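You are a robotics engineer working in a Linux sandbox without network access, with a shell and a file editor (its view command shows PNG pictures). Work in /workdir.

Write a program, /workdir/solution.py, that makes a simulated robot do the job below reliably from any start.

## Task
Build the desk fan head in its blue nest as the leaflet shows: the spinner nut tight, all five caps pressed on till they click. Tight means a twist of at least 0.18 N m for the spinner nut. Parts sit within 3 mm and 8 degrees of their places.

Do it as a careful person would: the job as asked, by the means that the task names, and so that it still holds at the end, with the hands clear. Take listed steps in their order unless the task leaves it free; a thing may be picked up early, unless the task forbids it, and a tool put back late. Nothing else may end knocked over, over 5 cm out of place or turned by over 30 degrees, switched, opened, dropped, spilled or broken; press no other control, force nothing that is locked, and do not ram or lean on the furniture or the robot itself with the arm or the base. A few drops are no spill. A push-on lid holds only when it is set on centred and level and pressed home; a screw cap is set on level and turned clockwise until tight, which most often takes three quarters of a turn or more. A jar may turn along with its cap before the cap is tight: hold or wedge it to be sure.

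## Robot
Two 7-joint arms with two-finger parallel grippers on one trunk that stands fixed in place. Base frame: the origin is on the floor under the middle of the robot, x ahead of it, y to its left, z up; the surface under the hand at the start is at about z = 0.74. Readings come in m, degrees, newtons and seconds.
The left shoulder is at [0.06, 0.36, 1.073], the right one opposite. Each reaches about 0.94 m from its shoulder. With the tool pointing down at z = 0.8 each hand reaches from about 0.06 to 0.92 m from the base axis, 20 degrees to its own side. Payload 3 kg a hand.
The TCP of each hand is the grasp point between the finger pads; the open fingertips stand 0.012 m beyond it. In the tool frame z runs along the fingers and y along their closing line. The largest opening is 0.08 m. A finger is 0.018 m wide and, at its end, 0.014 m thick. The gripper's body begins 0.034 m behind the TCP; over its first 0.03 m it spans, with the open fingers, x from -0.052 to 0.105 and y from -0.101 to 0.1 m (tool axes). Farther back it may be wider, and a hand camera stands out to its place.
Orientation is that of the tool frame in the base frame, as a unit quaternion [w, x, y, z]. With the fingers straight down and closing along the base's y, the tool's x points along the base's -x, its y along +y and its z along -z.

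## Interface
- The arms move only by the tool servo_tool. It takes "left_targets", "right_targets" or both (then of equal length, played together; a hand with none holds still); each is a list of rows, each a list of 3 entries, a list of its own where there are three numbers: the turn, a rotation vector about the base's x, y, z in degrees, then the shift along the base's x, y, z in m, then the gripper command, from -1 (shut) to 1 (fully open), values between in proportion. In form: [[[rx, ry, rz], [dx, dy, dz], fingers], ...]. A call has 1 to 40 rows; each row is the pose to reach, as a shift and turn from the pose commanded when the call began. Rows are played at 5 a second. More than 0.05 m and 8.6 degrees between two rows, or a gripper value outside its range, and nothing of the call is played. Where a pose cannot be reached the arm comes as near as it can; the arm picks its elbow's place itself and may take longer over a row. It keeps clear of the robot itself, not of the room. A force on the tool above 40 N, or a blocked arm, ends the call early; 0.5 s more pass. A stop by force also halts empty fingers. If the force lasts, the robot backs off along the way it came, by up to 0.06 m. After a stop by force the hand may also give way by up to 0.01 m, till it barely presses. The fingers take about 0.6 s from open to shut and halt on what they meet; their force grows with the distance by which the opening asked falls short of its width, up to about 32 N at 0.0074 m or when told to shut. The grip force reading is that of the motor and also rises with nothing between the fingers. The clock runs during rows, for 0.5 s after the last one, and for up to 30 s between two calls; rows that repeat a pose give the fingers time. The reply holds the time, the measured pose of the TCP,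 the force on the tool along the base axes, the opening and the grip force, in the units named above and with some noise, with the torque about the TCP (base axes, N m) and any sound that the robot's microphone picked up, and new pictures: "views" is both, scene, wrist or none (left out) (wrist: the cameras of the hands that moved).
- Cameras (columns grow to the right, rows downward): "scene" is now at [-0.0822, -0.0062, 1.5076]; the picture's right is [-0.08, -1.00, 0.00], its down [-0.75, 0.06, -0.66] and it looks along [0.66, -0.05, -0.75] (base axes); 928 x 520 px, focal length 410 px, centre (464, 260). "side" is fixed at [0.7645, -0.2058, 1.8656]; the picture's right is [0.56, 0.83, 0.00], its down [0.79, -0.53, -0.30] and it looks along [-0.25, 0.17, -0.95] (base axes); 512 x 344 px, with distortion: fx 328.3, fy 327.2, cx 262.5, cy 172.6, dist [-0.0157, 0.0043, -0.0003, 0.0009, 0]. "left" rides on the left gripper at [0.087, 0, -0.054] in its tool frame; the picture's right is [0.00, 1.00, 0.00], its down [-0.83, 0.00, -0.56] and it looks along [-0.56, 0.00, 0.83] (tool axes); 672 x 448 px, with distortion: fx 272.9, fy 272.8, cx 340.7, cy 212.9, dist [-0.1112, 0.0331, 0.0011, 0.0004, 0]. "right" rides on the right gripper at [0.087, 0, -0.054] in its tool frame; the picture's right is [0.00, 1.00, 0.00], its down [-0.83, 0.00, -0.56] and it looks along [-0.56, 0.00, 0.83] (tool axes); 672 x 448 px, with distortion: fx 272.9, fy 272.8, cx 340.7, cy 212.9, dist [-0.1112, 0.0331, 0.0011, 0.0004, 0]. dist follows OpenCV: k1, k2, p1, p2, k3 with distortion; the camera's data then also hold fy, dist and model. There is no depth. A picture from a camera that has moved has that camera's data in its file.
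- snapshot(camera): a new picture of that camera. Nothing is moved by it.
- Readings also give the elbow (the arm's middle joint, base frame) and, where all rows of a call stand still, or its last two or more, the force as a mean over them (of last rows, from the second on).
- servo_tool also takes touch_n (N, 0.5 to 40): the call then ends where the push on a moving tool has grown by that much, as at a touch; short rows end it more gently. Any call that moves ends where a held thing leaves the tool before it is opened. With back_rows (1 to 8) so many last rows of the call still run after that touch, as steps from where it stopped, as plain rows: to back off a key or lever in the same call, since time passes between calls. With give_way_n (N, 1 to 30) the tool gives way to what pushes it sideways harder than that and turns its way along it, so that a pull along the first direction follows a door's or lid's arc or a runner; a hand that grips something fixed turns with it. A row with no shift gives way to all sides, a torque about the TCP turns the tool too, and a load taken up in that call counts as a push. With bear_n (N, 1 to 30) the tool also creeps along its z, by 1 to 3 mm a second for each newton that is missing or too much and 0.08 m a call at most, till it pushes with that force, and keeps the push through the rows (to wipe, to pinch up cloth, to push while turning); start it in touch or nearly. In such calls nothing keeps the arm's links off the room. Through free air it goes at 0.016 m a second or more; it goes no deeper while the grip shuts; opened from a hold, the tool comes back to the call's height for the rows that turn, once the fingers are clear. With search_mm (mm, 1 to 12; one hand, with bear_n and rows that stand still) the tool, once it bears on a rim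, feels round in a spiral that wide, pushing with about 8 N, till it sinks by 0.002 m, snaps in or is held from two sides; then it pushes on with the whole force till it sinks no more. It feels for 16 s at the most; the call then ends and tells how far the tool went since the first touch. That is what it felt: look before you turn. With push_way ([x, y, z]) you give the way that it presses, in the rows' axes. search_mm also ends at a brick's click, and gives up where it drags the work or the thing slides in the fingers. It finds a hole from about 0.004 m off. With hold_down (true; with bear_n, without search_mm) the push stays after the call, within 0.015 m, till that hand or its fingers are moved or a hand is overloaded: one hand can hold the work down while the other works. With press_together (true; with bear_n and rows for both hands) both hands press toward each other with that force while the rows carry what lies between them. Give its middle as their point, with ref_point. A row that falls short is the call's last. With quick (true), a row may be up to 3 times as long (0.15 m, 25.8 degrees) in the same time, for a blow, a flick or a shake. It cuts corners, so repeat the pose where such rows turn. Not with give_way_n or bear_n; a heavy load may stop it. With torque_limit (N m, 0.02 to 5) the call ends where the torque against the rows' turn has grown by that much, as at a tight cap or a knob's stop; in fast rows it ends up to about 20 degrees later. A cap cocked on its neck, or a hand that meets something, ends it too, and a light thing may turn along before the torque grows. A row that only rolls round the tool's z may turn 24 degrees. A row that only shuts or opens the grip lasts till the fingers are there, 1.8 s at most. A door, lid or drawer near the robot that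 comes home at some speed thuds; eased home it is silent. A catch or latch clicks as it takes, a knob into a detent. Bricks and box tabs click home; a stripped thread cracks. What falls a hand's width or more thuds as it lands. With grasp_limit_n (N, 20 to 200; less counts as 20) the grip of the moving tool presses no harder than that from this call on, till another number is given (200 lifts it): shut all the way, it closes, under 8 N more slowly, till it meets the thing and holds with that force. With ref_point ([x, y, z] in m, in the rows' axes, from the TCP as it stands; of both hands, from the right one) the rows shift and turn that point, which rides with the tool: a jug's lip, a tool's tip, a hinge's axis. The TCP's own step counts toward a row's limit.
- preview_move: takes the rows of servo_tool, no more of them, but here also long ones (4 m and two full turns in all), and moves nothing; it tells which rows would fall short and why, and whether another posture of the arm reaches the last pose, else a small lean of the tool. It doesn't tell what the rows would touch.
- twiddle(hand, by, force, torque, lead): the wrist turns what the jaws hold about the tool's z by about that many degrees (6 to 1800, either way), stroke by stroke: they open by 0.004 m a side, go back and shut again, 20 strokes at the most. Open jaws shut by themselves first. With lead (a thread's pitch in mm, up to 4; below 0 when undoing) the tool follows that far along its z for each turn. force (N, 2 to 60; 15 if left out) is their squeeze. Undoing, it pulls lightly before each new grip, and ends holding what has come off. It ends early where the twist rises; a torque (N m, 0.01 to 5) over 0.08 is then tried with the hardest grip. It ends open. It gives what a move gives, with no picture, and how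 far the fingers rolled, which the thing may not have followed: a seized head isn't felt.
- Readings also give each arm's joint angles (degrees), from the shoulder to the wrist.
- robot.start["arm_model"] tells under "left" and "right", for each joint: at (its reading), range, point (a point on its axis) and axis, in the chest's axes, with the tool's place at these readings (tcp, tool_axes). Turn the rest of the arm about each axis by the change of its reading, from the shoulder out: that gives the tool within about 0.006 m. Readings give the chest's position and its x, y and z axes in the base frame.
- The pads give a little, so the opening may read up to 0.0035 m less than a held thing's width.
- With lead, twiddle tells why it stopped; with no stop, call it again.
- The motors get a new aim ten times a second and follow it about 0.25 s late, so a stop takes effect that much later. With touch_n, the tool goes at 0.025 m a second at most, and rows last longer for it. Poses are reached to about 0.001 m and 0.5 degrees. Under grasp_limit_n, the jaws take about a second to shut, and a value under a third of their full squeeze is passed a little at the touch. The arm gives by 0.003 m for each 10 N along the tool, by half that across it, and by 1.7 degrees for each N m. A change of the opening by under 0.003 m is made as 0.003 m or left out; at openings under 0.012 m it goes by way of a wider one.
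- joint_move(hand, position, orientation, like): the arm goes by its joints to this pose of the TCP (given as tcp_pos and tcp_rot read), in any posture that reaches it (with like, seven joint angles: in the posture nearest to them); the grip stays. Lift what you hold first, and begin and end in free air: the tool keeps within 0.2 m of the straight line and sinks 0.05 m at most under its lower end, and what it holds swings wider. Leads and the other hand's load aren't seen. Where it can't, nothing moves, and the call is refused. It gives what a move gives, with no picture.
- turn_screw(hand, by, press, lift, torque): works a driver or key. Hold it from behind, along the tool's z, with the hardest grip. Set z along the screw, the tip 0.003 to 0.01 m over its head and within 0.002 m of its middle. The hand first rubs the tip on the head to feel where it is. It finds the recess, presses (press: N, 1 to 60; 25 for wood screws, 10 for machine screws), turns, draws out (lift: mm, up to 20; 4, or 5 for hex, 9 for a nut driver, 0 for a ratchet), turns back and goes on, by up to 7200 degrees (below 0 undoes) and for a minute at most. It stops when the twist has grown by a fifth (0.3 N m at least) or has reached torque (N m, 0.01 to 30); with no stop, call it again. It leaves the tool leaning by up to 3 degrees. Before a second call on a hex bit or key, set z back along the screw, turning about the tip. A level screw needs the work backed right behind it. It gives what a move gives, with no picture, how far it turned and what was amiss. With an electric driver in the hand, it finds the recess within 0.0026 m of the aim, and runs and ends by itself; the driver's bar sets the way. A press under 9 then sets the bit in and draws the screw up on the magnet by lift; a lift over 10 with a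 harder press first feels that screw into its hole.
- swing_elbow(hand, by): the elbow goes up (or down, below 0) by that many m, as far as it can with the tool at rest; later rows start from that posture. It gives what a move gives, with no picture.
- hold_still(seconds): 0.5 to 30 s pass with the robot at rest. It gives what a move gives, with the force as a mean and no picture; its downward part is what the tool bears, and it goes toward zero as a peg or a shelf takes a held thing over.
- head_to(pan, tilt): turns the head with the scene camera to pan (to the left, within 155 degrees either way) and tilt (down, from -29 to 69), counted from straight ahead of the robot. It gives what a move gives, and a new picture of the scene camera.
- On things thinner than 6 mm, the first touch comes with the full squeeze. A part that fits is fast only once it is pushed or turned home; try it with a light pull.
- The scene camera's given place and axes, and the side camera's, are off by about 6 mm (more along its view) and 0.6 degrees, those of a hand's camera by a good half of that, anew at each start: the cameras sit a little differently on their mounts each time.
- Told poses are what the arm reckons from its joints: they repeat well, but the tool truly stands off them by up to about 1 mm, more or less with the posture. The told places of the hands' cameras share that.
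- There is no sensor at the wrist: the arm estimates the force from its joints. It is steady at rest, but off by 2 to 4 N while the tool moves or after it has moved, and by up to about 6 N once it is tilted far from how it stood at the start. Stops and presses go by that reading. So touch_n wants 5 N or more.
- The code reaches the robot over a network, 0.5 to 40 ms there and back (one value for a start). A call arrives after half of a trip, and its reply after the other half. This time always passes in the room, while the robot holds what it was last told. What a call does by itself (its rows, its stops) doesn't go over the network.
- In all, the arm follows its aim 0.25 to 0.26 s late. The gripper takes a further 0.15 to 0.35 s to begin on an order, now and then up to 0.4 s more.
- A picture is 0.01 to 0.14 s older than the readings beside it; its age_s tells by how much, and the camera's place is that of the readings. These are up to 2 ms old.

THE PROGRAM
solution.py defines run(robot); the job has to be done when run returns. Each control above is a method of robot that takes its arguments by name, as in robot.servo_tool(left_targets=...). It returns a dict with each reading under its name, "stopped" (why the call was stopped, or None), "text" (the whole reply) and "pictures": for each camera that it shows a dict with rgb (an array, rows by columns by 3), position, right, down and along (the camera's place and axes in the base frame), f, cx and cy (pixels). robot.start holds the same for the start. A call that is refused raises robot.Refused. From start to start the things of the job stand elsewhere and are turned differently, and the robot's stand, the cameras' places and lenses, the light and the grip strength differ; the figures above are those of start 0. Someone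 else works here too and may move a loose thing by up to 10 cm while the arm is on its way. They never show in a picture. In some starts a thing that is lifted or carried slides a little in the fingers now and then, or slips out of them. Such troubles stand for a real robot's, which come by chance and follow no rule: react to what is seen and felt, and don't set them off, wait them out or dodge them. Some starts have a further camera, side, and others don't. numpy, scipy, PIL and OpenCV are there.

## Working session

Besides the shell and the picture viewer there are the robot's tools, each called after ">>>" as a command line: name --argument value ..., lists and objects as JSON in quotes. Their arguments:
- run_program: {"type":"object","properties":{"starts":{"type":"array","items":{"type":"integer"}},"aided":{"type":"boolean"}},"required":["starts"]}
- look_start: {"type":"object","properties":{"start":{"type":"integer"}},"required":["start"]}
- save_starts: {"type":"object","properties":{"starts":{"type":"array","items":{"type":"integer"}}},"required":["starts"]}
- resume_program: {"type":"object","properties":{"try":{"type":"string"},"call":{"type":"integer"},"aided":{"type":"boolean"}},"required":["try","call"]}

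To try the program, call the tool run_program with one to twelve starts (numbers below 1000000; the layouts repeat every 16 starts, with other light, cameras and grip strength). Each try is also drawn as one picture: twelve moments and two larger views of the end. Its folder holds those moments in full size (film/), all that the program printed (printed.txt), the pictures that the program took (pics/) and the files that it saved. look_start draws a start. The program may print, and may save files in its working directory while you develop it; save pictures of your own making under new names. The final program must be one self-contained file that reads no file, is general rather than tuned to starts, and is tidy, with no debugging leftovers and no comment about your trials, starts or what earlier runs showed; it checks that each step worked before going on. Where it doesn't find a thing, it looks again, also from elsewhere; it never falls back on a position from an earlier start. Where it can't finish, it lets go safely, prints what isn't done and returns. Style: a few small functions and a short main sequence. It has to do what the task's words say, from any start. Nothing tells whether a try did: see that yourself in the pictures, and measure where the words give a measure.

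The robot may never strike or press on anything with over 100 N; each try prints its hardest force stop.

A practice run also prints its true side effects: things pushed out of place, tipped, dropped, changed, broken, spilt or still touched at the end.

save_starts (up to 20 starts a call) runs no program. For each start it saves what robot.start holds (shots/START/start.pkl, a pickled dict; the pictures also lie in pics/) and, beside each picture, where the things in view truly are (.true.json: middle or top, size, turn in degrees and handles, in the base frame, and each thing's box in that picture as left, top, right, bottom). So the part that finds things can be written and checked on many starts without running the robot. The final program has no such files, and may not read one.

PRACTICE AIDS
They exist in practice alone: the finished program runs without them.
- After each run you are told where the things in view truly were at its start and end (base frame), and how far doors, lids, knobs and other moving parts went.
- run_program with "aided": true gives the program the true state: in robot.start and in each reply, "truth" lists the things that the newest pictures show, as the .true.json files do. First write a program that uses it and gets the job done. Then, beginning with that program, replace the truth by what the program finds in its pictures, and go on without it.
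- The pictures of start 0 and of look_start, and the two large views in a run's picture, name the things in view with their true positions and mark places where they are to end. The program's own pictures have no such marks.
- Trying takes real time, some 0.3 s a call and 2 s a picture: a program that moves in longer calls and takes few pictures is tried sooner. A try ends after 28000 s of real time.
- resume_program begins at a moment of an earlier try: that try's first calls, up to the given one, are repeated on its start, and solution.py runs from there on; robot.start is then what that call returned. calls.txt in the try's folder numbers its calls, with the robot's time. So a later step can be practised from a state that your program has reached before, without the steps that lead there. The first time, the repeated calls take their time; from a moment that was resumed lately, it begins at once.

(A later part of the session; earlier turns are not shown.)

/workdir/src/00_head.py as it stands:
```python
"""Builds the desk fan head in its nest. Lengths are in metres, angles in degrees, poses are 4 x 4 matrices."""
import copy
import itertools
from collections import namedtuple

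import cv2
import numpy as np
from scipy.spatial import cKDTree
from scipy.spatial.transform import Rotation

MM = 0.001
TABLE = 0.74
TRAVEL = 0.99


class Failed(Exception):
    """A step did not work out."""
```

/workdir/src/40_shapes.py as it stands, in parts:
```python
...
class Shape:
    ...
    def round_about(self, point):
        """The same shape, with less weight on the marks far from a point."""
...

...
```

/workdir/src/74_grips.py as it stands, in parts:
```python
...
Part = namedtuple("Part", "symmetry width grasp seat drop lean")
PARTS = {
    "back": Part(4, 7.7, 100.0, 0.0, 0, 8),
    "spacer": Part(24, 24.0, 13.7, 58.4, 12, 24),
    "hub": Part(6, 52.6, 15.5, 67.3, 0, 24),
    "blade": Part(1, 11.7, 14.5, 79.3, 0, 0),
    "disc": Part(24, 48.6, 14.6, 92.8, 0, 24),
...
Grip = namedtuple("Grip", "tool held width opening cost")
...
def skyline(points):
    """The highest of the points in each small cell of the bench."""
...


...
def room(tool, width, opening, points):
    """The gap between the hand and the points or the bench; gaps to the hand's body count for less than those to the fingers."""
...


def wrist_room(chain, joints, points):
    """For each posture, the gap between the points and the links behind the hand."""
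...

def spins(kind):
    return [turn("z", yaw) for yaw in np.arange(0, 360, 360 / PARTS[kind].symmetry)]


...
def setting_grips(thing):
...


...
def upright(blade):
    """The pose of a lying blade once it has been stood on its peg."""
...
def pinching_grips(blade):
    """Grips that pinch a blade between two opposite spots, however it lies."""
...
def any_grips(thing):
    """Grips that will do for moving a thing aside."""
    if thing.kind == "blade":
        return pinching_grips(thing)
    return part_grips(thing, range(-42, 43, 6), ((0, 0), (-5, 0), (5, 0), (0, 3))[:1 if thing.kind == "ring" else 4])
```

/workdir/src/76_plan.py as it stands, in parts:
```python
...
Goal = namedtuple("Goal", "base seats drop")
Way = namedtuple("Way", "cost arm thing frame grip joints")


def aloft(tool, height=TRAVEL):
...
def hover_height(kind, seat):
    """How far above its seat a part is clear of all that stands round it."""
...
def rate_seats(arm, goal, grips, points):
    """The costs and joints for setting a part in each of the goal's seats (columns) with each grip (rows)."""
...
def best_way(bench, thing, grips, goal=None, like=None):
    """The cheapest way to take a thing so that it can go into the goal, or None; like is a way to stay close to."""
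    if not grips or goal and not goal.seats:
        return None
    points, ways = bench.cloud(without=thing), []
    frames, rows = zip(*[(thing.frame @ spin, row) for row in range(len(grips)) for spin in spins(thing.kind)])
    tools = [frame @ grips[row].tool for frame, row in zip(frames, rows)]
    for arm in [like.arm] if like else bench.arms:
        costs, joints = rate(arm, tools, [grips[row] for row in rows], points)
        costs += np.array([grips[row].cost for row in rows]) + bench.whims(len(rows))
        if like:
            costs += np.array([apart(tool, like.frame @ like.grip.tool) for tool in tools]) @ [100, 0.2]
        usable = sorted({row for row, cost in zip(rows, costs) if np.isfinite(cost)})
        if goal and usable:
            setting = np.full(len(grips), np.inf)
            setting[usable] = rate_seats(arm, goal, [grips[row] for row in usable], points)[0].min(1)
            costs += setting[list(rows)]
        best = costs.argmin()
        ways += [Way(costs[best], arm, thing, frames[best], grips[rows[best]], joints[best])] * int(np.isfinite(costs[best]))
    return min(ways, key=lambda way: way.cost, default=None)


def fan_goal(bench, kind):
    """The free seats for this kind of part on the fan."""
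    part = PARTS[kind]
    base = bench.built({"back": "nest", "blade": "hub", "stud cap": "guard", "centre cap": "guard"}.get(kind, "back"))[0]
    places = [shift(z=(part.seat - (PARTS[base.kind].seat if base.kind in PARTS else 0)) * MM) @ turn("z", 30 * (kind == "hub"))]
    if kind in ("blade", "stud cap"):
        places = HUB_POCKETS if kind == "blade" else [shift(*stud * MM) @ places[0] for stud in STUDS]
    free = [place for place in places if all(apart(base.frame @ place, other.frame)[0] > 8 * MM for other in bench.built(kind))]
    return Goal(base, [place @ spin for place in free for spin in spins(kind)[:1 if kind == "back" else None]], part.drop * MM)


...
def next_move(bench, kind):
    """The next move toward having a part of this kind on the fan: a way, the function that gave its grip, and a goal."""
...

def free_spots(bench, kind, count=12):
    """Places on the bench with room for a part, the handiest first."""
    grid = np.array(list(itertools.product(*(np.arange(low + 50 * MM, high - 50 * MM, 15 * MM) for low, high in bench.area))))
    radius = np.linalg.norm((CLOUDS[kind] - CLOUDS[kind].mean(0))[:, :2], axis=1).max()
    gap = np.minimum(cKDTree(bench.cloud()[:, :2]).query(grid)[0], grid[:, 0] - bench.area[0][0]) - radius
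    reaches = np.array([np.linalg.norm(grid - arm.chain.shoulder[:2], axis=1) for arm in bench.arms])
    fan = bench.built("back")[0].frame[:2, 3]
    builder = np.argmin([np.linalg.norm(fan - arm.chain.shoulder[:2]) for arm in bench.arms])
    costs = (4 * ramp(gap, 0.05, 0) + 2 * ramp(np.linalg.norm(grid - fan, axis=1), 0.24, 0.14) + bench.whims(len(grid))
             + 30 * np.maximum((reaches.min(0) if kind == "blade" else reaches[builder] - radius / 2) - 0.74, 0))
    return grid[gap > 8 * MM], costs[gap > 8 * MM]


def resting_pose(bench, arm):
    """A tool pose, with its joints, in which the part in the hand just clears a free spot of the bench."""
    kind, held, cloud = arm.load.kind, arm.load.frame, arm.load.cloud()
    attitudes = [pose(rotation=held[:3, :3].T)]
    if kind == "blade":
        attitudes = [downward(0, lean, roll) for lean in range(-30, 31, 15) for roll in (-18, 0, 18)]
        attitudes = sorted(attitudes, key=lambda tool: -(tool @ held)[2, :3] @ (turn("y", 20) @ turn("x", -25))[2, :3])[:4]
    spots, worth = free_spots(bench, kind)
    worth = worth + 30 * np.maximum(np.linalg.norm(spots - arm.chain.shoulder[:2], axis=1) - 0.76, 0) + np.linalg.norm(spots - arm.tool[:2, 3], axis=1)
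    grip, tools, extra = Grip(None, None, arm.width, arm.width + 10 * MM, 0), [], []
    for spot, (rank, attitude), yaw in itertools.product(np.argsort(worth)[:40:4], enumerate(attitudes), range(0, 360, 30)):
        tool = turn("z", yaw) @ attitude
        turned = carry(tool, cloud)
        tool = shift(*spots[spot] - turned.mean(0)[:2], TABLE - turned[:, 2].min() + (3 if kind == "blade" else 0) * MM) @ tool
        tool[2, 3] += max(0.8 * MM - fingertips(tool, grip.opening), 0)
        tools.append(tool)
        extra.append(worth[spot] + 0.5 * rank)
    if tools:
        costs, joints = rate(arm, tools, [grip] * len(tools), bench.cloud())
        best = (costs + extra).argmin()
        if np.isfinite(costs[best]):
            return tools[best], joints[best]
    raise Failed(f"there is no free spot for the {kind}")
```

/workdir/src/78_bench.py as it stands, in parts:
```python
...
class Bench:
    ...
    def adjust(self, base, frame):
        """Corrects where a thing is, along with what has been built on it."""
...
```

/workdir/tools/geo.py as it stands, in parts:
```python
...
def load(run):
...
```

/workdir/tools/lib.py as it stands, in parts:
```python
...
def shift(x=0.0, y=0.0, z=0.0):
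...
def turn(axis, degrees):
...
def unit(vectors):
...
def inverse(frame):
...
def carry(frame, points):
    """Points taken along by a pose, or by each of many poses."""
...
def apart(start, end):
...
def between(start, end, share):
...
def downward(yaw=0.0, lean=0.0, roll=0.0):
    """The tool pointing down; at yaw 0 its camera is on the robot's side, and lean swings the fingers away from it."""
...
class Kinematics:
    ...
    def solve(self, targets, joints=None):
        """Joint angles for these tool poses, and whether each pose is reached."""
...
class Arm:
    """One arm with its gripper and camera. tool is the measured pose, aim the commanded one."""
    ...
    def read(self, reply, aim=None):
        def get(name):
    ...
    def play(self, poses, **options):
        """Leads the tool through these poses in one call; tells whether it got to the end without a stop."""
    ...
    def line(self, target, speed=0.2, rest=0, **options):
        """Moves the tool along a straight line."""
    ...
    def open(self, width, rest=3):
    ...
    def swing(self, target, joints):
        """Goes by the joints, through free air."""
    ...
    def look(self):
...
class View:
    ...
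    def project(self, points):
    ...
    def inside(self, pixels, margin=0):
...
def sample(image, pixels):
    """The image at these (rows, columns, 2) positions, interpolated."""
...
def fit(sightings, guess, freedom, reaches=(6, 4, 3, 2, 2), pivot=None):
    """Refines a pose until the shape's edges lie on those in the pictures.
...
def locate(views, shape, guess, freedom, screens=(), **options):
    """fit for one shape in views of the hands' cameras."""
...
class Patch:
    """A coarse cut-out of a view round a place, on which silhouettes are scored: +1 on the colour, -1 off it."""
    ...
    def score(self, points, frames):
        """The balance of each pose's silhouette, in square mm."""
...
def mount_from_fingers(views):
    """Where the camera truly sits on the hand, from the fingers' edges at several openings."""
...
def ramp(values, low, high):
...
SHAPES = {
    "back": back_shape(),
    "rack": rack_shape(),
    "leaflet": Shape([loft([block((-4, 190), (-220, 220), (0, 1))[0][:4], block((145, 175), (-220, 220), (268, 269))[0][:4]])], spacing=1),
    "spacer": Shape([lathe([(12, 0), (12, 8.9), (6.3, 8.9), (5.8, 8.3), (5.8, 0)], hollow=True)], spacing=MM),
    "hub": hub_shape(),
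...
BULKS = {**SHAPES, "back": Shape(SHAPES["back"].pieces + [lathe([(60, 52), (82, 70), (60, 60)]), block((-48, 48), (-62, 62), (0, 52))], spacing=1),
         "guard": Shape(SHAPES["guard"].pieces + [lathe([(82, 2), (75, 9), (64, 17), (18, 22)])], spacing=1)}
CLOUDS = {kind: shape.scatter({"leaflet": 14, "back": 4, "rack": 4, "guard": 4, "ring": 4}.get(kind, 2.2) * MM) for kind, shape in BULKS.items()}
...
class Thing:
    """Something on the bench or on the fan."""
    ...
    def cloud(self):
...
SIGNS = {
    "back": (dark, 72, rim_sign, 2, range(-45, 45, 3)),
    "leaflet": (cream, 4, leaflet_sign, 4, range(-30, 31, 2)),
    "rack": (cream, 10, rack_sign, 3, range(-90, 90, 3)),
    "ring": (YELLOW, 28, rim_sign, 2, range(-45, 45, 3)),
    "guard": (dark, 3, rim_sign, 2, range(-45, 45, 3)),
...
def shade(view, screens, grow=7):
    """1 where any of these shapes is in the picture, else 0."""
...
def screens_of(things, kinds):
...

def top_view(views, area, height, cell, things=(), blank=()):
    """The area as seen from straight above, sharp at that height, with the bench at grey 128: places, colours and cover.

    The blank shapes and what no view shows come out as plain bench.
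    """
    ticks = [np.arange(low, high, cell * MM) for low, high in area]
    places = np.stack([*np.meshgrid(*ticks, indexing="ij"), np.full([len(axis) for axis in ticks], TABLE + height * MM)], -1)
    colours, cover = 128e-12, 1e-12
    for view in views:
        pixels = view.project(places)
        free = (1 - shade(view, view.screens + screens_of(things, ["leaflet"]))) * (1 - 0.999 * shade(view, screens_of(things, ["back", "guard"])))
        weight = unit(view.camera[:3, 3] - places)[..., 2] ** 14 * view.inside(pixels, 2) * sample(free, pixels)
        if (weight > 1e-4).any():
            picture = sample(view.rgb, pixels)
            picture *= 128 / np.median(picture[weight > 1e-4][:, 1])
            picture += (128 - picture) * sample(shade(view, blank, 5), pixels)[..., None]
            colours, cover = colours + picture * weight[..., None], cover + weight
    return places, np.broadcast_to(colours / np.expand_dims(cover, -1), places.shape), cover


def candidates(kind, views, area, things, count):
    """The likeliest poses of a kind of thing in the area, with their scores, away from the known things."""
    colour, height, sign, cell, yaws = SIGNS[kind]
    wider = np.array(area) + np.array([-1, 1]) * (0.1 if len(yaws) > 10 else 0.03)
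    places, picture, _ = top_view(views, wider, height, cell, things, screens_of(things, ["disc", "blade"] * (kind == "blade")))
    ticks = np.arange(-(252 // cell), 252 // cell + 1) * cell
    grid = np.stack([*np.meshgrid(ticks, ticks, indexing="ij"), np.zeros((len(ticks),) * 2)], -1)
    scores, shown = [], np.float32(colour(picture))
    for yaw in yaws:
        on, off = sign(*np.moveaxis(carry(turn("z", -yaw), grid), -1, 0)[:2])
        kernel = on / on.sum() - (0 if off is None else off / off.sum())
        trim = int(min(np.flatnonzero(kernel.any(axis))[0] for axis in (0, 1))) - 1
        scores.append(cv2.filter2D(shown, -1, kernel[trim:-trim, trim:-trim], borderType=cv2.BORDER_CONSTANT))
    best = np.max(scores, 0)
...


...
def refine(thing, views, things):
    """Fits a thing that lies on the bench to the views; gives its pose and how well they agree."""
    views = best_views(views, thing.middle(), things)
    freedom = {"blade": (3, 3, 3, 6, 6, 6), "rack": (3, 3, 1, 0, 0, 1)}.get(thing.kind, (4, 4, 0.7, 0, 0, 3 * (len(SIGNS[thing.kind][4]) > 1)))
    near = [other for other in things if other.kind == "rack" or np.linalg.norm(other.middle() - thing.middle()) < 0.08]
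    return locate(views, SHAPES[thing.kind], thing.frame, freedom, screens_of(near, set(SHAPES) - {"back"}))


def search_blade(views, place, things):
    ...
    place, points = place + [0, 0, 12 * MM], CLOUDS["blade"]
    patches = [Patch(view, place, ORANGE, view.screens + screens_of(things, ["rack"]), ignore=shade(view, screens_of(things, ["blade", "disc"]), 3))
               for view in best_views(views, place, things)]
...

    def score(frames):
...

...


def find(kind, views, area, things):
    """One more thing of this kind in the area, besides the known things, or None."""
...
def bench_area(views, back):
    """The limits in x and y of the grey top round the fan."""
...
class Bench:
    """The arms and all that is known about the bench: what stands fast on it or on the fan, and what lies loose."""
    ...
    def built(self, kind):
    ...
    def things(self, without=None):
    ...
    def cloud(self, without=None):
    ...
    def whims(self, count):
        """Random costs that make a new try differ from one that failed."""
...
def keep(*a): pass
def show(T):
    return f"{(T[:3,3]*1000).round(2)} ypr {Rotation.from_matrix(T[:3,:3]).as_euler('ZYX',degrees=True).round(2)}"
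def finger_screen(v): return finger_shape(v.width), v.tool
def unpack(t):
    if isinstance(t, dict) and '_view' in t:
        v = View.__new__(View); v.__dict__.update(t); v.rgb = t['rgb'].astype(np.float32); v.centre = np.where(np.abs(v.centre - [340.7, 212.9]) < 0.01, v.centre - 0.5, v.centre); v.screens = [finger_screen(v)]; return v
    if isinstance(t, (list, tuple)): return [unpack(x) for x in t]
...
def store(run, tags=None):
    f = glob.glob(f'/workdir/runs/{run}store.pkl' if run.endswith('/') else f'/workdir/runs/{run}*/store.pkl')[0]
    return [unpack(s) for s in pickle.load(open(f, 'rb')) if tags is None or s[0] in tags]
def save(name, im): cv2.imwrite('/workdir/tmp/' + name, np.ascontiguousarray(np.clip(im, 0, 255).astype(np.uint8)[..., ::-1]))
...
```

```bash
cd /workdir && python3 - <<'E'
def sub(f,a,b,n=1):
    s=open(f).read(); assert a in s,(f,a); open(f,'w').write(s.replace(a,b) if n==0 else s.replace(a,b,n))
sub('src/76_plan.py','spins(kind)[:1 if kind == "back" else None]','spins(kind)')
sub('src/74_grips.py','"back": Part(4,','"back": Part(1,')
sub('src/76_plan.py','''    points, ways = bench.cloud(without=thing), []''','''    points, ways = bench.cloud(without=thing), []''')
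sub('src/76_plan.py','''def free_spots(bench, kind, count=12):
    """Places on the bench with room for a part, the handiest first."""''','''def stranded(bench):
    """The loose parts that will be hard to get at once the fan stands complete in its nest."""
    trial, nest = copy.copy(bench), bench.built("nest")[0].frame
    trial.fan, trial.loose, trial.setbacks = [Thing(kind, nest @ shift(z=PARTS[kind].seat * MM)) for kind in ("back", "ring", "guard")], [], 0
    near = [thing for thing in bench.loose if thing.kind != "back" and np.linalg.norm((thing.middle() - nest[:3, 3])[:2]) < 0.17]
    return [thing for thing in near if not (way := best_way(trial, thing, any_grips(thing))) or way.cost > AWKWARD]


def free_spots(bench, kind):
    """Places on the bench with room for a part, and how unhandy each is."""''')
sub('src/76_plan.py','''    fan = bench.built("back")[0].frame[:2, 3]''','''    fan = bench.built("nest")[0].frame[:2, 3]''')
sub('src/76_plan.py','2 * ramp(np.linalg.norm(grid - fan, axis=1), 0.24, 0.14)','4 * ramp(np.linalg.norm(grid - fan, axis=1) - radius, 0.24, 0.1)')
sub('src/76_plan.py','enumerate(attitudes), range(0, 360, 30)):','enumerate(attitudes), range(0, 1 if kind == "back" else 360, 30)):')
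sub('src/76_plan.py','''Way = namedtuple("Way", "cost arm thing frame grip joints")
''','''Way = namedtuple("Way", "cost arm thing frame grip joints")
AWKWARD = 6
''')
sub('src/74_grips.py','''        return pinching_grips(thing)
''','''        return pinching_grips(thing)
    if thing.kind == "back":
        return setting_grips(thing)
''')
# finding with a partly built fan
sub('src/70_find.py','''def top_view(views''','''def raised(things):
    """The shapes of the things that stand high enough to hide the bench behind them."""
    return [(BULKS[thing.kind], thing.frame) for thing in things if thing.kind == "back" or thing.frame[2, 3] > TABLE + 50 * MM]


def top_view(views''')
sub('src/70_find.py','''shade(view, screens_of(things, ["back", "guard"])))''','''shade(view, raised(things) + screens_of(things, ["guard"])))''')
sub('src/70_find.py','''screens_of(things, ["disc", "blade"] * (kind == "blade")))''','''raised(things) + screens_of(things, ["disc", "blade"] * (kind == "blade")))''')
sub('src/70_find.py','''ignore=shade(view, screens_of(things, ["blade", "disc"]), 3))''','''ignore=shade(view, screens_of(things, ["blade", "disc"]), 3))''')
sub('src/70_find.py','''    freedom = {"blade": (3, 3, 3, 6, 6, 6), "rack": (3, 3, 1, 0, 0, 1)}.get(thing.kind, (4, 4, 0.7, 0, 0, 3 * (len(SIGNS[thing.kind][4]) > 1)))''',
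'''    freedom = {"blade": (3, 3, 3, 6, 6, 6), "rack": (3, 3, 1, 0, 0, 1), "back": (4, 4, 5, 0, 0, 3)}
    freedom = freedom.get(thing.kind, (4, 4, 0.7, 0, 0, 3 * (len(SIGNS[thing.kind][4]) > 1)))''')
sub('src/70_find.py','''    near = [other for other in things if other.kind == "rack" or np.linalg.norm(other.middle() - thing.middle()) < 0.08]''',
'''    near = [other for other in things if other is not thing and (other.kind == "rack" or np.linalg.norm(other.middle() - thing.middle()) < 0.08)]''')
E
cat > src/80_move.py <<'E'


# ---------------------------------------------------------------- moving about

def expect(condition, trouble):
    if not condition:
        raise Failed(trouble)


def check_load(arm):
    """Makes sure that the fingers still have their part."""
    if arm.load and arm.width < 0.5 * arm.load.width:
        kind, arm.load = arm.load.kind, None
        raise Failed(f"the {kind} has slipped out of the fingers")


def arrive(arm, target):
    check_load(arm)
    distance, angle = apart(arm.tool, target)
    expect(distance < 4 * MM and angle < 3, f"the {arm.side} hand did not get where it was to go")


def lower(arm, target, speed=0.025, touch=10):
    """Feels its way down to the target, on past stops that were no touch; tells how far above the target it ends."""
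    for _ in range(6):
        height = arm.tool[2, 3]
        if arm.line(target, speed, rest=1, touch_n=touch) or height - arm.tool[2, 3] < 0.7 * MM or arm.tool[2, 3] < target[2, 3] + 0.3 * MM:
            break
    return arm.tool[2, 3] - target[2, 3]


def rise(bench, arm):
    """Takes the hand up into the free air, drawing its load out from under the fan first."""
    if arm.tool[2, 3] > TRAVEL - 10 * MM:
        return
    arm.line(shift(z=15 * MM) @ arm.aim, 0.04)
    for back in bench.built("back") if arm.load else ():
        points = carry(arm.tool, arm.load.cloud()) - back.frame[:3, 3]
        overlap = 104 * MM - np.linalg.norm(points[:, :2], axis=1).min()
        if overlap > 0 and points[:, 2].min() < 50 * MM and np.linalg.norm(points[:, :2].mean(0)) > 60 * MM:
            arm.line(shift(*unit(points[:, :2].mean(0)) * overlap) @ arm.aim, 0.025, touch_n=10)
    arm.line(aloft(arm.aim), 0.15)
    check_load(arm)


def park(bench, arm):
    tool = shift(0.3, np.copysign(0.6, arm.chain.shoulder[1]), 1.05) @ downward()
    if apart(arm.tool, tool)[0] > 10 * MM:
        rise(bench, arm)
        arm.swing(tool, arm.chain.solve(tool)[0])


def travel(bench, arm, target, joints):
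    """Brings the hand down to the target from straight above."""
    for other in bench.arms:
        if other is not arm:
            park(bench, other)
    rise(bench, arm)
    arm.swing(aloft(target), arm.chain.solve(aloft(target), joints)[0])
    arrive(arm, aloft(target))
    if target[2, 3] < TRAVEL:
        arm.line(aloft(target, TABLE + 0.19), 0.1)
        lower(arm, target)
        arrive(arm, target)


def passable(bench, arm, target):
    """Whether hand and load can go straight to the target."""
    tools, points = np.array([between(arm.aim, target, share) for share in np.linspace(0.2, 1, 5)]), bench.cloud()
    if arm.load and cKDTree(points).query(carry(tools, arm.load.cloud()[::3]))[0].min() < 6 * MM:
        return False
    joints, reached = arm.chain.solve(tools, arm.joints)
    points = skyline(points)
    return (reached.all() and wrist_room(arm.chain, joints, points).min() > 10 * MM
            and min(room(tool, arm.width, arm.width, points) for tool in tools) > 4 * MM)


def look_round(bench, arm):
    """Views from both sides of where the hand hovers, and last from there."""
    hover, views = arm.aim, []
    across = hover[:3, 1]
    along = unit(np.cross(across, (0, 0, -1)))
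    for side in (-1, 1):
        steps = [(-60, 40), (-35, 30), (0, 40), (40, 40), (-50 * side, 0), (-25 * side, -20)]
        places = (shift(*(x * along + side * y * across) * MM + (0, 0, z * MM)) @ hover for x, y in steps for z in (10, 40))
        place = next((place for place in places if passable(bench, arm, place)), None)
        if place is not None:
            arm.line(place, 0.12, rest=1)
            views.append(arm.look())
            arm.line(hover, 0.12, rest=1)
    arrive(arm, hover)
    return views + [arm.look()]


# ---------------------------------------------------------------- surveying the bench

def calibrate(bench, arm):
    """Finds out how the camera sits on the hand."""
    for x in (0.4, 0.46, 0.52):
        tool = shift(x, np.copysign(0.9 - x, arm.chain.shoulder[1]), 1.05) @ downward()
        arm.swing(tool, arm.chain.solve(tool)[0])
        views = []
        for width in (0.02, 0.05, 0.08):
            arm.open(width, 6)
            views.append(arm.look())
        mount, agreement = mount_from_fingers(views)
        log('mount', arm.side, show(mount), round(agreement, 2))  # dev
        if agreement > 0.7:
            arm.mount = mount
            break
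    park(bench, arm)


def scan(bench, arm):
    """Views from above of this arm's side of the bench, with the bench's top made a neutral grey."""
    row, views = (0.38, 0.12) if arm.side == "left" else (-0.54, -0.32, -0.1), []
    for x, y, lean in [(0.52, y, -20) for y in row] + [(0.78, y, -34) for y in row[::-1]]:
        x, y = np.array([x, y]) + bench.random.uniform(-0.03, 0.03, 2) * (bench.setbacks > 0)
        tools = [shift(x - back, y, 1.02) @ downward(180 + yaw, lean) for back in (0, 0.05) for yaw in (0, -15, 15, -30, 30)]
        joints, reached = arm.chain.solve(tools)
        if reached.any():
            travel(bench, arm, tools[reached.argmax()], joints[reached.argmax()])
            views.append(arm.look())
    places = np.stack([*np.meshgrid(np.linspace(0.55, 0.85, 20), np.linspace(-0.5, 0.35, 50)), np.full((50, 20), TABLE)], -1)
    gains = 128 / np.median(np.concatenate([sample(view.rgb, view.project(places))[view.inside(view.project(places))] for view in views]), 0)
    arm.gains = arm.gains * gains
    for view in views:
        view.rgb *= gains
    return views


def survey(bench):
    """Looks the whole bench over and finds its fixtures and all parts that are not yet on the fan."""
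    views = [view for arm in bench.arms for view in scan(bench, arm)]
    keep('survey', views)  # dev
    if not bench.fixtures:
        back = find("back", views, ((0.4, 1.0), (-0.5, 0.4)), [])
        expect(back, "the fan's back is not to be seen")
        back.frame[2, 3] = TABLE
        bench.fixtures, bench.fan, bench.area = [Thing("nest", back.frame)], [back], bench_area(views, back)
    bench.fixtures, bench.loose, area = bench.built("nest"), [], np.array(bench.area) + (-0.01, 0.01)
    behind = ((bench.fixtures[0].frame[0, 3] + 0.12, 1.3), area[1])
    for kind in ("leaflet", "rack"):
        bench.fixtures += filter(None, [find(kind, views, behind if kind == "leaflet" else area, bench.things())])
    expect(bench.built("rack"), "the blades' rack is not to be seen")
    for kind in ("back", "ring", "guard", "disc", "hub", "nut", "spacer", "centre cap", "stud cap", "blade"):
        for _ in range(COUNTS[kind] - len(bench.built(kind))):
            bench.loose += filter(None, [find(kind, views, area, bench.things())])
    log('survey', [(t.kind, mm(t.frame[:3, 3], 0)) for t in bench.things()])  # dev
E
cat > src/85_handle.py <<'E'


# ---------------------------------------------------------------- handling parts

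def fit_load(arm, view, slides=(np.eye(4),), freedom=(1, 0.3, 0.7, 0.5, 2, 0.5)):
    """Fits the part in the hand to a view, starting from the likeliest of these slides; tells how well the view agrees."""
    kind, guesses = arm.load.kind, view.tool @ np.array(slides) @ arm.load.frame
    if len(guesses) > 1:
        patch = Patch(view, view.tool[:3, 3], SIGNS[kind][0], view.screens, 1.9 * MM)
        guesses = guesses[np.argsort(-patch.score(CLOUDS[kind], guesses))[:4]]
    frame, agreement = max((locate([view], SHAPES[kind], guess, freedom, pivot=view.tool, reaches=(5, 3, 2, 2)) for guess in guesses),
                           key=lambda result: result[1])
    log('  load', kind, show(inverse(arm.load.frame) @ inverse(view.tool) @ frame), round(agreement, 2), 'w', mm(arm.width)); keep('load', kind, [view], frame)  # dev
    arm.load.frame = inverse(view.tool) @ frame
    return agreement


def close_up(bench, way):
    """Hovers over the thing to be taken and measures it, and the parts round it, from close by."""
    arm, thing, tool = way.arm, way.thing, way.frame @ way.grip.tool
    arm.open(way.grip.opening, 1)
    travel(bench, arm, shift(z=45 * MM) @ tool, way.joints)
    views = look_round(bench, arm)
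    frame, agreement = refine(thing, views, bench.things())
    latest = refine(Thing(thing.kind, frame), views[-1:], bench.things(without=thing))[1]
    log('  see', thing.kind, show(inverse(thing.frame) @ frame), round(agreement, 2), round(latest, 2), len(views)); keep('see', thing.kind, views, frame)  # dev
    expect(min(agreement, 1.5 * latest) > 0.35, f"the {thing.kind} is not where it was")
    correction, thing.frame = frame[:3, 3] - thing.frame[:3, 3], frame
    for other in bench.loose:
        if other is not thing and np.linalg.norm(other.middle() - tool[:3, 3]) < 0.07:
            frame, agreement = refine(other, views, bench.things())
            log('    near', other.kind, show(inverse(other.frame) @ frame), round(agreement, 2))  # dev
            other.frame = frame if agreement > 0.45 else other.frame


def stand_up(arm):
    """Shuts the fingers step by step on a lying blade's root, which stands it on its peg, and takes it again higher up."""
    for width in (23, 20, 17, 14, 0):
        arm.open(width * MM)
    expect(10 * MM < arm.width < 13 * MM, "the blade did not stand up")
    arm.open(arm.width + 3.2 * MM)
    arm.line(shift(z=8 * MM) @ arm.aim, 0.02, rest=1)


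def take(bench, way, grips, goal):
    """Picks a thing up."""
    arm, thing = way.arm, way.thing
    log('TAKE', thing.kind, arm.side, round(way.cost, 1), getattr(grips, '__name__', ''), goal and goal.base.kind, show(way.frame @ way.grip.tool))  # dev
    close_up(bench, way)
    way = best_way(bench, thing, grips(thing), goal, like=way)
    expect(way, f"the {thing.kind} cannot be taken as it lies")
    grip, tool = way.grip, way.frame @ way.grip.tool
    arm.open(grip.opening, 3)
    hover = shift(z=45 * MM) @ tool
    if apart(arm.aim, hover)[1] < 20:
        arm.line(hover, 0.05)
    else:
        travel(bench, arm, hover, way.joints)
    short = lower(arm, tool, touch=7)
    expect(short < 2.5 * MM, f"the fingers met something beside the {thing.kind}")
    upending = grip.held is not None and grip.held is not grip.tool
    if upending:
        stand_up(arm)
    arm.open(0, 6)
    log('  shut', mm(short), mm(arm.width), mm(grip.width), show(inverse(tool) @ arm.tool))  # dev
    expect(arm.width > 0.5 * grip.width, f"the fingers missed the {thing.kind}")
    held = inverse(arm.tool) @ (upright(thing) if upending else way.frame)
    if grip.held is not None:
        held = shift(y=-carry(held, (grip.held[:3, 3]))[1]) @ held
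    arm.load = Thing(thing.kind, held)
    arm.load.width = arm.width
    bench.loose, bench.fan = ([other for other in things if other is not thing] for things in (bench.loose, bench.fan))
    if upending:
        slides = [shift(x * MM, 0, z * MM) @ turn("y", pitch) for x in range(-12, 13, 2) for z in (0, -2) for pitch in range(-16, 17, 4)]
        fit_load(arm, arm.look(), slides, (3, 0.3, 1, 0.7, 4, 0.7))
    expect(grip.held is None or abs(arm.width - grip.width) < 2.5 * MM, f"the {thing.kind} sits badly in the fingers")
    rise(bench, arm)
    if grip.held is not None:
        fit_load(arm, arm.look())


def let_go(arm):
    """Opens the fingers just enough and draws them up off the part; gives the part where it was let go."""
    thing = Thing(arm.load.kind, arm.tool @ arm.load.frame)
    arm.open(arm.load.width + 5 * MM, 5)
    arm.load = None
    arm.line(shift(z=12 * MM) @ arm.aim, 0.03)
    arm.line(shift(z=30 * MM) @ arm.aim, 0.08, rest=1)
    return thing


def put_down(bench, arm):
    """Sets the part in the hand on a free spot of the bench and sees how it has come to lie."""
    tool, joints = resting_pose(bench, arm)
    log('PUT', arm.load.kind, show(tool))  # dev
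    travel(bench, arm, shift(z=50 * MM) @ tool, joints)
    short = lower(arm, shift(z=-1 * MM) @ tool, touch=6)
    log('  short', mm(short))  # dev
    expect(short < (12 if arm.load.kind == "blade" else 6) * MM, f"the spot for the {arm.load.kind} is not free")
    thing = let_go(arm)
    bench.loose.append(thing)
    views, middle = look_round(bench, arm), thing.middle()
    found = find(thing.kind, views, middle[:2, None] + (-0.04, 0.04), bench.things(without=thing))
    keep('put', thing.kind, views, found.frame if found else thing.frame)  # dev
    expect(found, f"the {thing.kind} is not where it was put")
    thing.frame = found.frame


def line_up(bench, arm, goal):
    """Brings the part in the hand over the handiest of the goal's seats and measures both; gives that seat."""
    kind, base = arm.load.kind, goal.base
    costs, joints = rate_seats(arm, goal, [Grip(None, inverse(arm.load.frame), arm.width, 0, 0)], bench.cloud())
    best = (costs[0] + bench.whims(len(goal.seats))).argmin()
    expect(np.isfinite(costs[0, best]), f"the {kind} cannot be set in as it is held")
    seat = goal.seats[best]
    travel(bench, arm, shift(z=hover_height(kind, base.frame @ seat)) @ base.frame @ seat @ inverse(arm.load.frame), joints[0, best])
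    views, shape = look_round(bench, arm), SHAPES[base.kind].round_about(seat[:3, 3])
    fit_load(arm, views[-1])
    others = [(SHAPES[thing.kind], thing.frame) for thing in bench.things(without=base)
              if thing.kind != "nest" and np.linalg.norm(thing.middle() - arm.tool[:3, 3]) < 0.2]
    sightings = [(view, shape, view.screens + others + [(BULKS[kind], view.tool @ arm.load.frame)] * (kind != "guard")) for view in views]
    frame, agreement = fit(sightings, base.frame, (2, 2, 1, 0.3, 0.3, 3 if base.kind == "hub" else 1), pivot=base.frame @ shift(*seat[:3, 3] * (base.kind == "rack")))
    log('  base', base.kind, show(inverse(base.frame) @ frame), round(agreement, 2), len(views), round(costs[0, best], 1)); keep('base', base.kind, views, frame)  # dev
    expect(agreement > 0.25, f"the {base.kind} is not where it was")
    bench.adjust(base, frame)
    return frame @ seat


def sink(arm, seat, drop):
    """Lowers the part in the hand until it is no more than drop above its seat, feeling round for the hole if need be."""
    tool = shift(z=drop) @ seat @ inverse(arm.load.frame)
    arm.line(aloft(tool, arm.aim[2, 3]), 0.02, rest=1)
    short = lower(arm, shift(z=-1.5 * MM) @ tool, 0.01, 6) - 1.5 * MM
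    log('  sink', mm(short), mm((arm.tool - tool)[:2, 3]))  # dev
    if short > 3.5 * MM:
        arm.play([arm.aim] * 2, bear_n=8, search_mm=2.5, push_way=[0, 0, -1])
        short = lower(arm, shift(*(arm.tool - tool)[:2, 3], -1.5 * MM) @ tool, 0.01, 6) - 1.5 * MM
        log('  searched', mm(short), mm((arm.tool - tool)[:2, 3]))  # dev
    check_load(arm)
    return short < 3.5 * MM


def click(arm):
    """Presses a cap until it snaps home."""
    for force in (12, 16, 20, 24, 28):
        arm.play([arm.aim] * 8, bear_n=force, push_way=[0, 0, -1])
        if "snap" in arm.text or "click" in arm.text:
            log('  click', force, mm((arm.tool @ arm.load.frame)[2, 3] - TABLE))  # dev
            return True
    return False


def tighten(arm):
    """Turns the nut down its thread until it is tight."""
    for _ in range(8):
        arm.call(arm.robot.twiddle, hand=arm.side, by=720, force=30, torque=0.3, lead=1.25)
        if "rose to the torque asked for" in arm.text:
            log('  tight', mm((arm.tool @ arm.load.frame)[2, 3] - TABLE))  # dev
            return True
    return False


def set_in(bench, arm, goal):
    """Puts the part in the hand into one of the goal's seats, makes it fast and checks that it sits there."""
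    kind = arm.load.kind
    for attempt in range(3):
        seat = line_up(bench, arm, goal)
        if sink(arm, seat, goal.drop):
            break
    else:
        raise Failed(f"the {kind} does not go in")
    fast = tighten(arm) if kind == "nut" else click(arm) if kind.endswith("cap") else True
    thing = let_go(arm)
    view = arm.look()
    others = [(SHAPES[other.kind], other.frame) for other in bench.things() if np.linalg.norm(other.middle() - thing.middle()) < 0.12]
    frame, agreement = locate([view], SHAPES[kind], seat, (1, 1, 1, 2, 2, 2), others)
    log('  seated', kind, show(inverse(seat) @ frame), round(agreement, 2), fast); keep('seated', kind, [view], frame)  # dev
    thing.frame = frame if goal.base.kind == "rack" else seat
    (bench.loose if goal.base.kind == "rack" else bench.fan).append(thing)
E
cat > src/90_main.py <<'E'


# ---------------------------------------------------------------- the job

def move(bench, way, grips=any_grips, goal=None):
    """Takes a thing and puts it into the goal, or aside."""
    take(bench, way, grips, goal)
    if goal:
        set_in(bench, way.arm, goal)
    else:
        put_down(bench, way.arm)


def clear_surroundings(bench):
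    """Moves aside what the fan would put out of reach; where even the bare back is in the way, it is lifted out for that."""
    while len(bench.fan) < 2 and (things := stranded(bench)):
        ways = [best_way(bench, thing, any_grips(thing)) for thing in things]
        if bench.fan and not all(way and way.cost < AWKWARD for way in ways):
            ways = [best_way(bench, back, any_grips(back)) for back in bench.fan]
        expect(any(ways), f"the {things[0].kind} beside the nest cannot be taken")
        move(bench, min(filter(None, ways), key=lambda way: way.cost))


def missing(bench):
    return [kind for kind, count in COUNTS.items() for _ in range(count - len(bench.built(kind)))]


def build(bench):
    """Goes on with the job from however things are."""
    for arm in bench.arms:
        if arm.load:
            put_down(bench, arm)
    survey(bench)
    clear_surroundings(bench)
    moves = 0
    while missing(bench):
        wanted = missing(bench)
        move(bench, *next_move(bench, wanted[0]))
        moves += 1
        expect(moves < 8, f"no {wanted[0]} gets onto the fan")
        if missing(bench) != wanted:
            moves = bench.setbacks = 0


def run(robot):
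    bench = Bench(robot)
    for arm in bench.arms:
        park(bench, arm)
    for arm in bench.arms:
        calibrate(bench, arm)
    for _ in range(TRIES):
        try:
            build(bench)
            break
        except Failed as trouble:
            print(f"{trouble}; looking again")
            log('FAILED', trouble)  # dev
            bench.setbacks += 1
            for arm in bench.arms:
                if not arm.load and arm.fingers == -1:
                    arm.open(arm.width + 10 * MM)
    for arm in bench.arms:
        park(bench, arm)
    print("not done: " + ", ".join(missing(bench)) if missing(bench) else "the fan head is built")
E
cat >> src/00_head.py <<'E'
E
python3 - <<'E'
def sub(f,a,b,n=1):
    s=open(f).read(); assert a in s,(f,a); open(f,'w').write(s.replace(a,b) if n==0 else s.replace(a,b,n))
sub('/workdir/src/00_head.py','TRAVEL = 0.99\n','''TRAVEL = 0.99
TRIES = 6

# The parts in the leaflet's order, and how many there are of each.
COUNTS = {"back": 1, "spacer": 1, "hub": 1, "blade": 6, "disc": 1, "nut": 1, "ring": 1, "guard": 1, "stud cap": 4, "centre cap": 1}
''')
E
cat > exp/dev.py <<'E'


# ---- development only
import pickle, time, traceback, os
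np.set_printoptions(suppress=True, linewidth=200)
_LOG = open('log.txt', 'w')
_STORE = []
_REC = [None]
def log(*a):
    print(*a, file=_LOG, flush=True)
def mm(v, n=1):
    v = (np.array(v) * 1e3).round(n); return (v if n else v.astype(int)).tolist()
def keep(tag, *things):
    _STORE.append((tag, *[pack(t) for t in things]))
def pack(t):
    if isinstance(t, View):
        d = {k: v for k, v in t.__dict__.items() if k in ('camera', 'tool', 'width', 'focal', 'centre', 'lens', 'side', 'call')}; d['gains'] = t.arm.gains.copy(); d['_view'] = 2; return d
    if isinstance(t, (list, tuple)): return [pack(x) for x in t]
    return t
def show(T):
    return f"{mm(T[:3,3])} {Rotation.from_matrix(T[:3,:3]).as_euler('ZYX',degrees=True).round(1).tolist()}".replace(', ', ',')
_look = Arm.look
def _look2(self):
    v = _look(self); v.call, v.side, v.arm = _REC[0].n, self.side, self; return v
Arm.look = _look2
class Recorder:
    def __init__(self, robot):
        self._r = robot; self.start = robot.start; self.Refused = robot.Refused; self.n = 0; self.truth = robot.start.get('truth'); _REC[0] = self; self.t = 0
    def __getattr__(self, name):
        def call(**kw):
            self.n += 1
            try:
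                r = getattr(self._r, name)(**kw)
            except self.Refused as e:
                log(f'  #{self.n} {name} REFUSED {e}'); raise
            if 'truth' in r: self.truth = r['truth']
            side = kw.get('hand') or ('left' if 'left_targets' in kw else 'right')
            if side + '_tcp_pos' in r:
                self.t = r['time_s']
                o = {k: v for k, v in kw.items() if not k.endswith('targets') and k not in ('position', 'orientation', 'like', 'hand')}
                known = ('left_', 'right_', 'left joints', 'right joints', 'chest', 'head pan', 'time_s', 'pictures', 'stops so far')
                extra = ' | '.join(l for l in r['text'].split('\n') if not l.startswith(known))
                log(f"  #{self.n} {name[:3]} {side[0]} t{r['time_s']:.0f} p{np.round(np.array(r[side+'_tcp_pos'])*1000,1).tolist()} F{r[side+'_force']} w{r[side+'_gripper_width']*1000:.1f} {o or ''} {extra}")
            return r
        return call
_run, _move = run, move
def move(bench, *a, **k):
    keep('state', _REC[0].n, [(t.kind, t.frame) for t in bench.fixtures], [(t.kind, t.frame) for t in bench.fan], [(t.kind, t.frame) for t in bench.loose], bench.area, [(x.mount, x.gains) for x in bench.arms])
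    log(f'--- call {_REC[0].n} t {_REC[0].t:.0f}')
    return _move(bench, *a, **k)
def run(robot):
    t0 = time.process_time()
    try:
        _run(Recorder(robot))
    except Exception:
        log(traceback.format_exc()); print(traceback.format_exc()[-600:])
    log('cpu', round(time.process_time() - t0), 'calls', _REC[0].n, 't', round(_REC[0].t))
    pickle.dump(_STORE, open('store.pkl', 'wb'))
E
cat > build.sh <<'E'
#!/bin/bash
# ./build.sh exp/dev.py : development build ; ./build.sh : final build
cd /workdir
if [ -n "$1" ]; then cat src/*.py "$@" > solution.py; else cat src/*.py | grep -v '# dev$' > solution.py; fi
cat src/*.py > tools/lib.py
cat tools/offline_tail.py >> tools/lib.py
python3 -c "import ast;ast.parse(open('solution.py').read())"
python3 -m pyflakes solution.py 2>/dev/null | head
E
python3 - <<'E'
s=open('/workdir/tools/offline_tail.py').read()
s=s.replace('''def show(T):
    return f"{(T[:3,3]*1000).round(2)} ypr {Rotation.from_matrix(T[:3,:3]).as_euler('ZYX',degrees=True).round(2)}"''','''def mm(v, n=1):
    v = (np.array(v) * 1e3).round(n); return (v if n else v.astype(int)).tolist()
def show(T):
    return f"{mm(T[:3,3])} {Rotation.from_matrix(T[:3,:3]).as_euler('ZYX',degrees=True).round(1).tolist()}".replace(', ', ',')
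class LazyView(View):
    def __getattr__(self, name):
        if name != 'rgb': raise AttributeError(name)
        self.rgb = cv2.imread(f'{self.folder}/pics/{self.call:03d}_{self.side}.png')[..., ::-1].astype(np.float32) * np.float32(self.gains); return self.rgb
_FOLDER = [None]''')
s=s.replace('''    if isinstance(t, dict) and '_view' in t:
''','''    if isinstance(t, dict) and t.get('_view') == 2:
        v = LazyView.__new__(LazyView); v.__dict__.update(t); v.folder = _FOLDER[0]; v.screens = [finger_screen(v)]; return v
    if isinstance(t, dict) and '_view' in t:
''')
s=s.replace('''    return [unpack(s) for s in pickle''','''    _FOLDER[0] = f[:-10]
    return [unpack(s) for s in pickle''')
open('/workdir/tools/offline_tail.py','w').write(s)
E
cat > tools/lg.sh <<'E'
#!/bin/bash
# compact log of a run: lg.sh RUN [all]
f=$(ls -d /workdir/runs/$1*/ | head -1)log.txt
if [ -n "$2" ]; then sed -E 's/  #/#/; s/ +$//; s/, /,/g; s/the force on the tool changed by as much as was asked.*/TOUCH/' $f | grep -v '^   cand'; else grep -v '^  #' $f | grep -v '^   cand' | sed 's/, /,/g'; fi
E
./build.sh exp/dev.py; cd tools; python3 -c "from lib import *"
```

```text
(no output)
```

>>> run_program --starts '[0]'

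```text
start 0: the program ran to its end; ended at 1060 s after 614 calls; force stops 0; side effects: none; picture: runs/026_start0/film.png
truly, at the start (base frame, m): spacer ring middle [0.434, -0.072, 0.744], turned -28.0 degrees; impeller hub middle [0.46, -0.312, 0.746], turned 11.0 degrees; fan blade middle [0.483, 0.357, 0.752], turned -51.0 degrees; fan blade middle [0.471, 0.265, 0.769], turned 0.0 degrees; fan blade middle [0.471, 0.215, 0.769], turned 0.0 degrees; fan blade middle [0.471, 0.165, 0.769], turned 0.0 degrees; fan blade middle [0.471, 0.115, 0.769], turned 0.0 degrees; fan blade middle [0.512, -0.211, 0.748], turned 132.0 degrees; clamp disc middle [0.484, -0.549, 0.744], turned -75.0 degrees; rim ring middle [0.705, 0.139, 0.755], turned -102.0 degrees; wire front guard middle [0.685, -0.282, 0.759], turned 89.0 degrees; spinner nut middle [0.468, -0.382, 0.748], turned -65.0 degrees; stud cap middle [0.548, 0.099, 0.747], turned -74.0 degrees; stud cap middle [0.404, -0.192, 0.747], turned 44.0 degrees; stud cap middle [0.484, -0.1, 0.747], turned 122.0 degrees; stud cap middle [0.56, -0.311, 0.747], turned 62.0 degrees
truly, at the end (base frame, m): spacer ring middle [0.606, -0.07, 0.802], turned -58.0 degrees; impeller hub middle [0.605, -0.07, 0.813], turned 151.0 degrees; fan blade middle [0.483, 0.357, 0.752], turned -51.0 degrees; fan blade middle [0.643, -0.091, 0.826], turned -29.0 degrees; fan blade middle [0.604, -0.026, 0.826], turned 91.0 degrees; fan blade middle [0.568, -0.092, 0.826], turned -149.0 degrees; fan blade middle [0.643, -0.048, 0.826], turned 31.0 degrees; fan blade middle [0.665, -0.507, 0.748], turned -83.0 degrees; clamp disc middle [0.484, -0.549, 0.744], turned -75.0 degrees; rim ring middle [0.705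, 0.139, 0.755], turned -102.0 degrees; wire front guard middle [0.685, -0.282, 0.759], turned 89.0 degrees; spinner nut middle [0.468, -0.382, 0.748], turned -65.0 degrees; stud cap middle [0.548, 0.099, 0.747], turned -74.0 degrees; stud cap middle [0.404, -0.192, 0.747], turned 44.0 degrees; stud cap middle [0.484, -0.1, 0.747], turned 122.0 degrees; stud cap middle [0.56, -0.311, 0.747], turned 62.0 degrees
the blade did not stand up; looking again
the blade cannot be set in as it is held; looking again
the blade cannot be set in as it is held; looking again
the blade cannot be set in as it is held; looking again
the blade cannot be set in as it is held; looking again
the blade did not stand up; looking again
not done: blade, blade, disc, nut, ring, guard, stud cap, stud cap, stud cap, stud cap, centre cap
```

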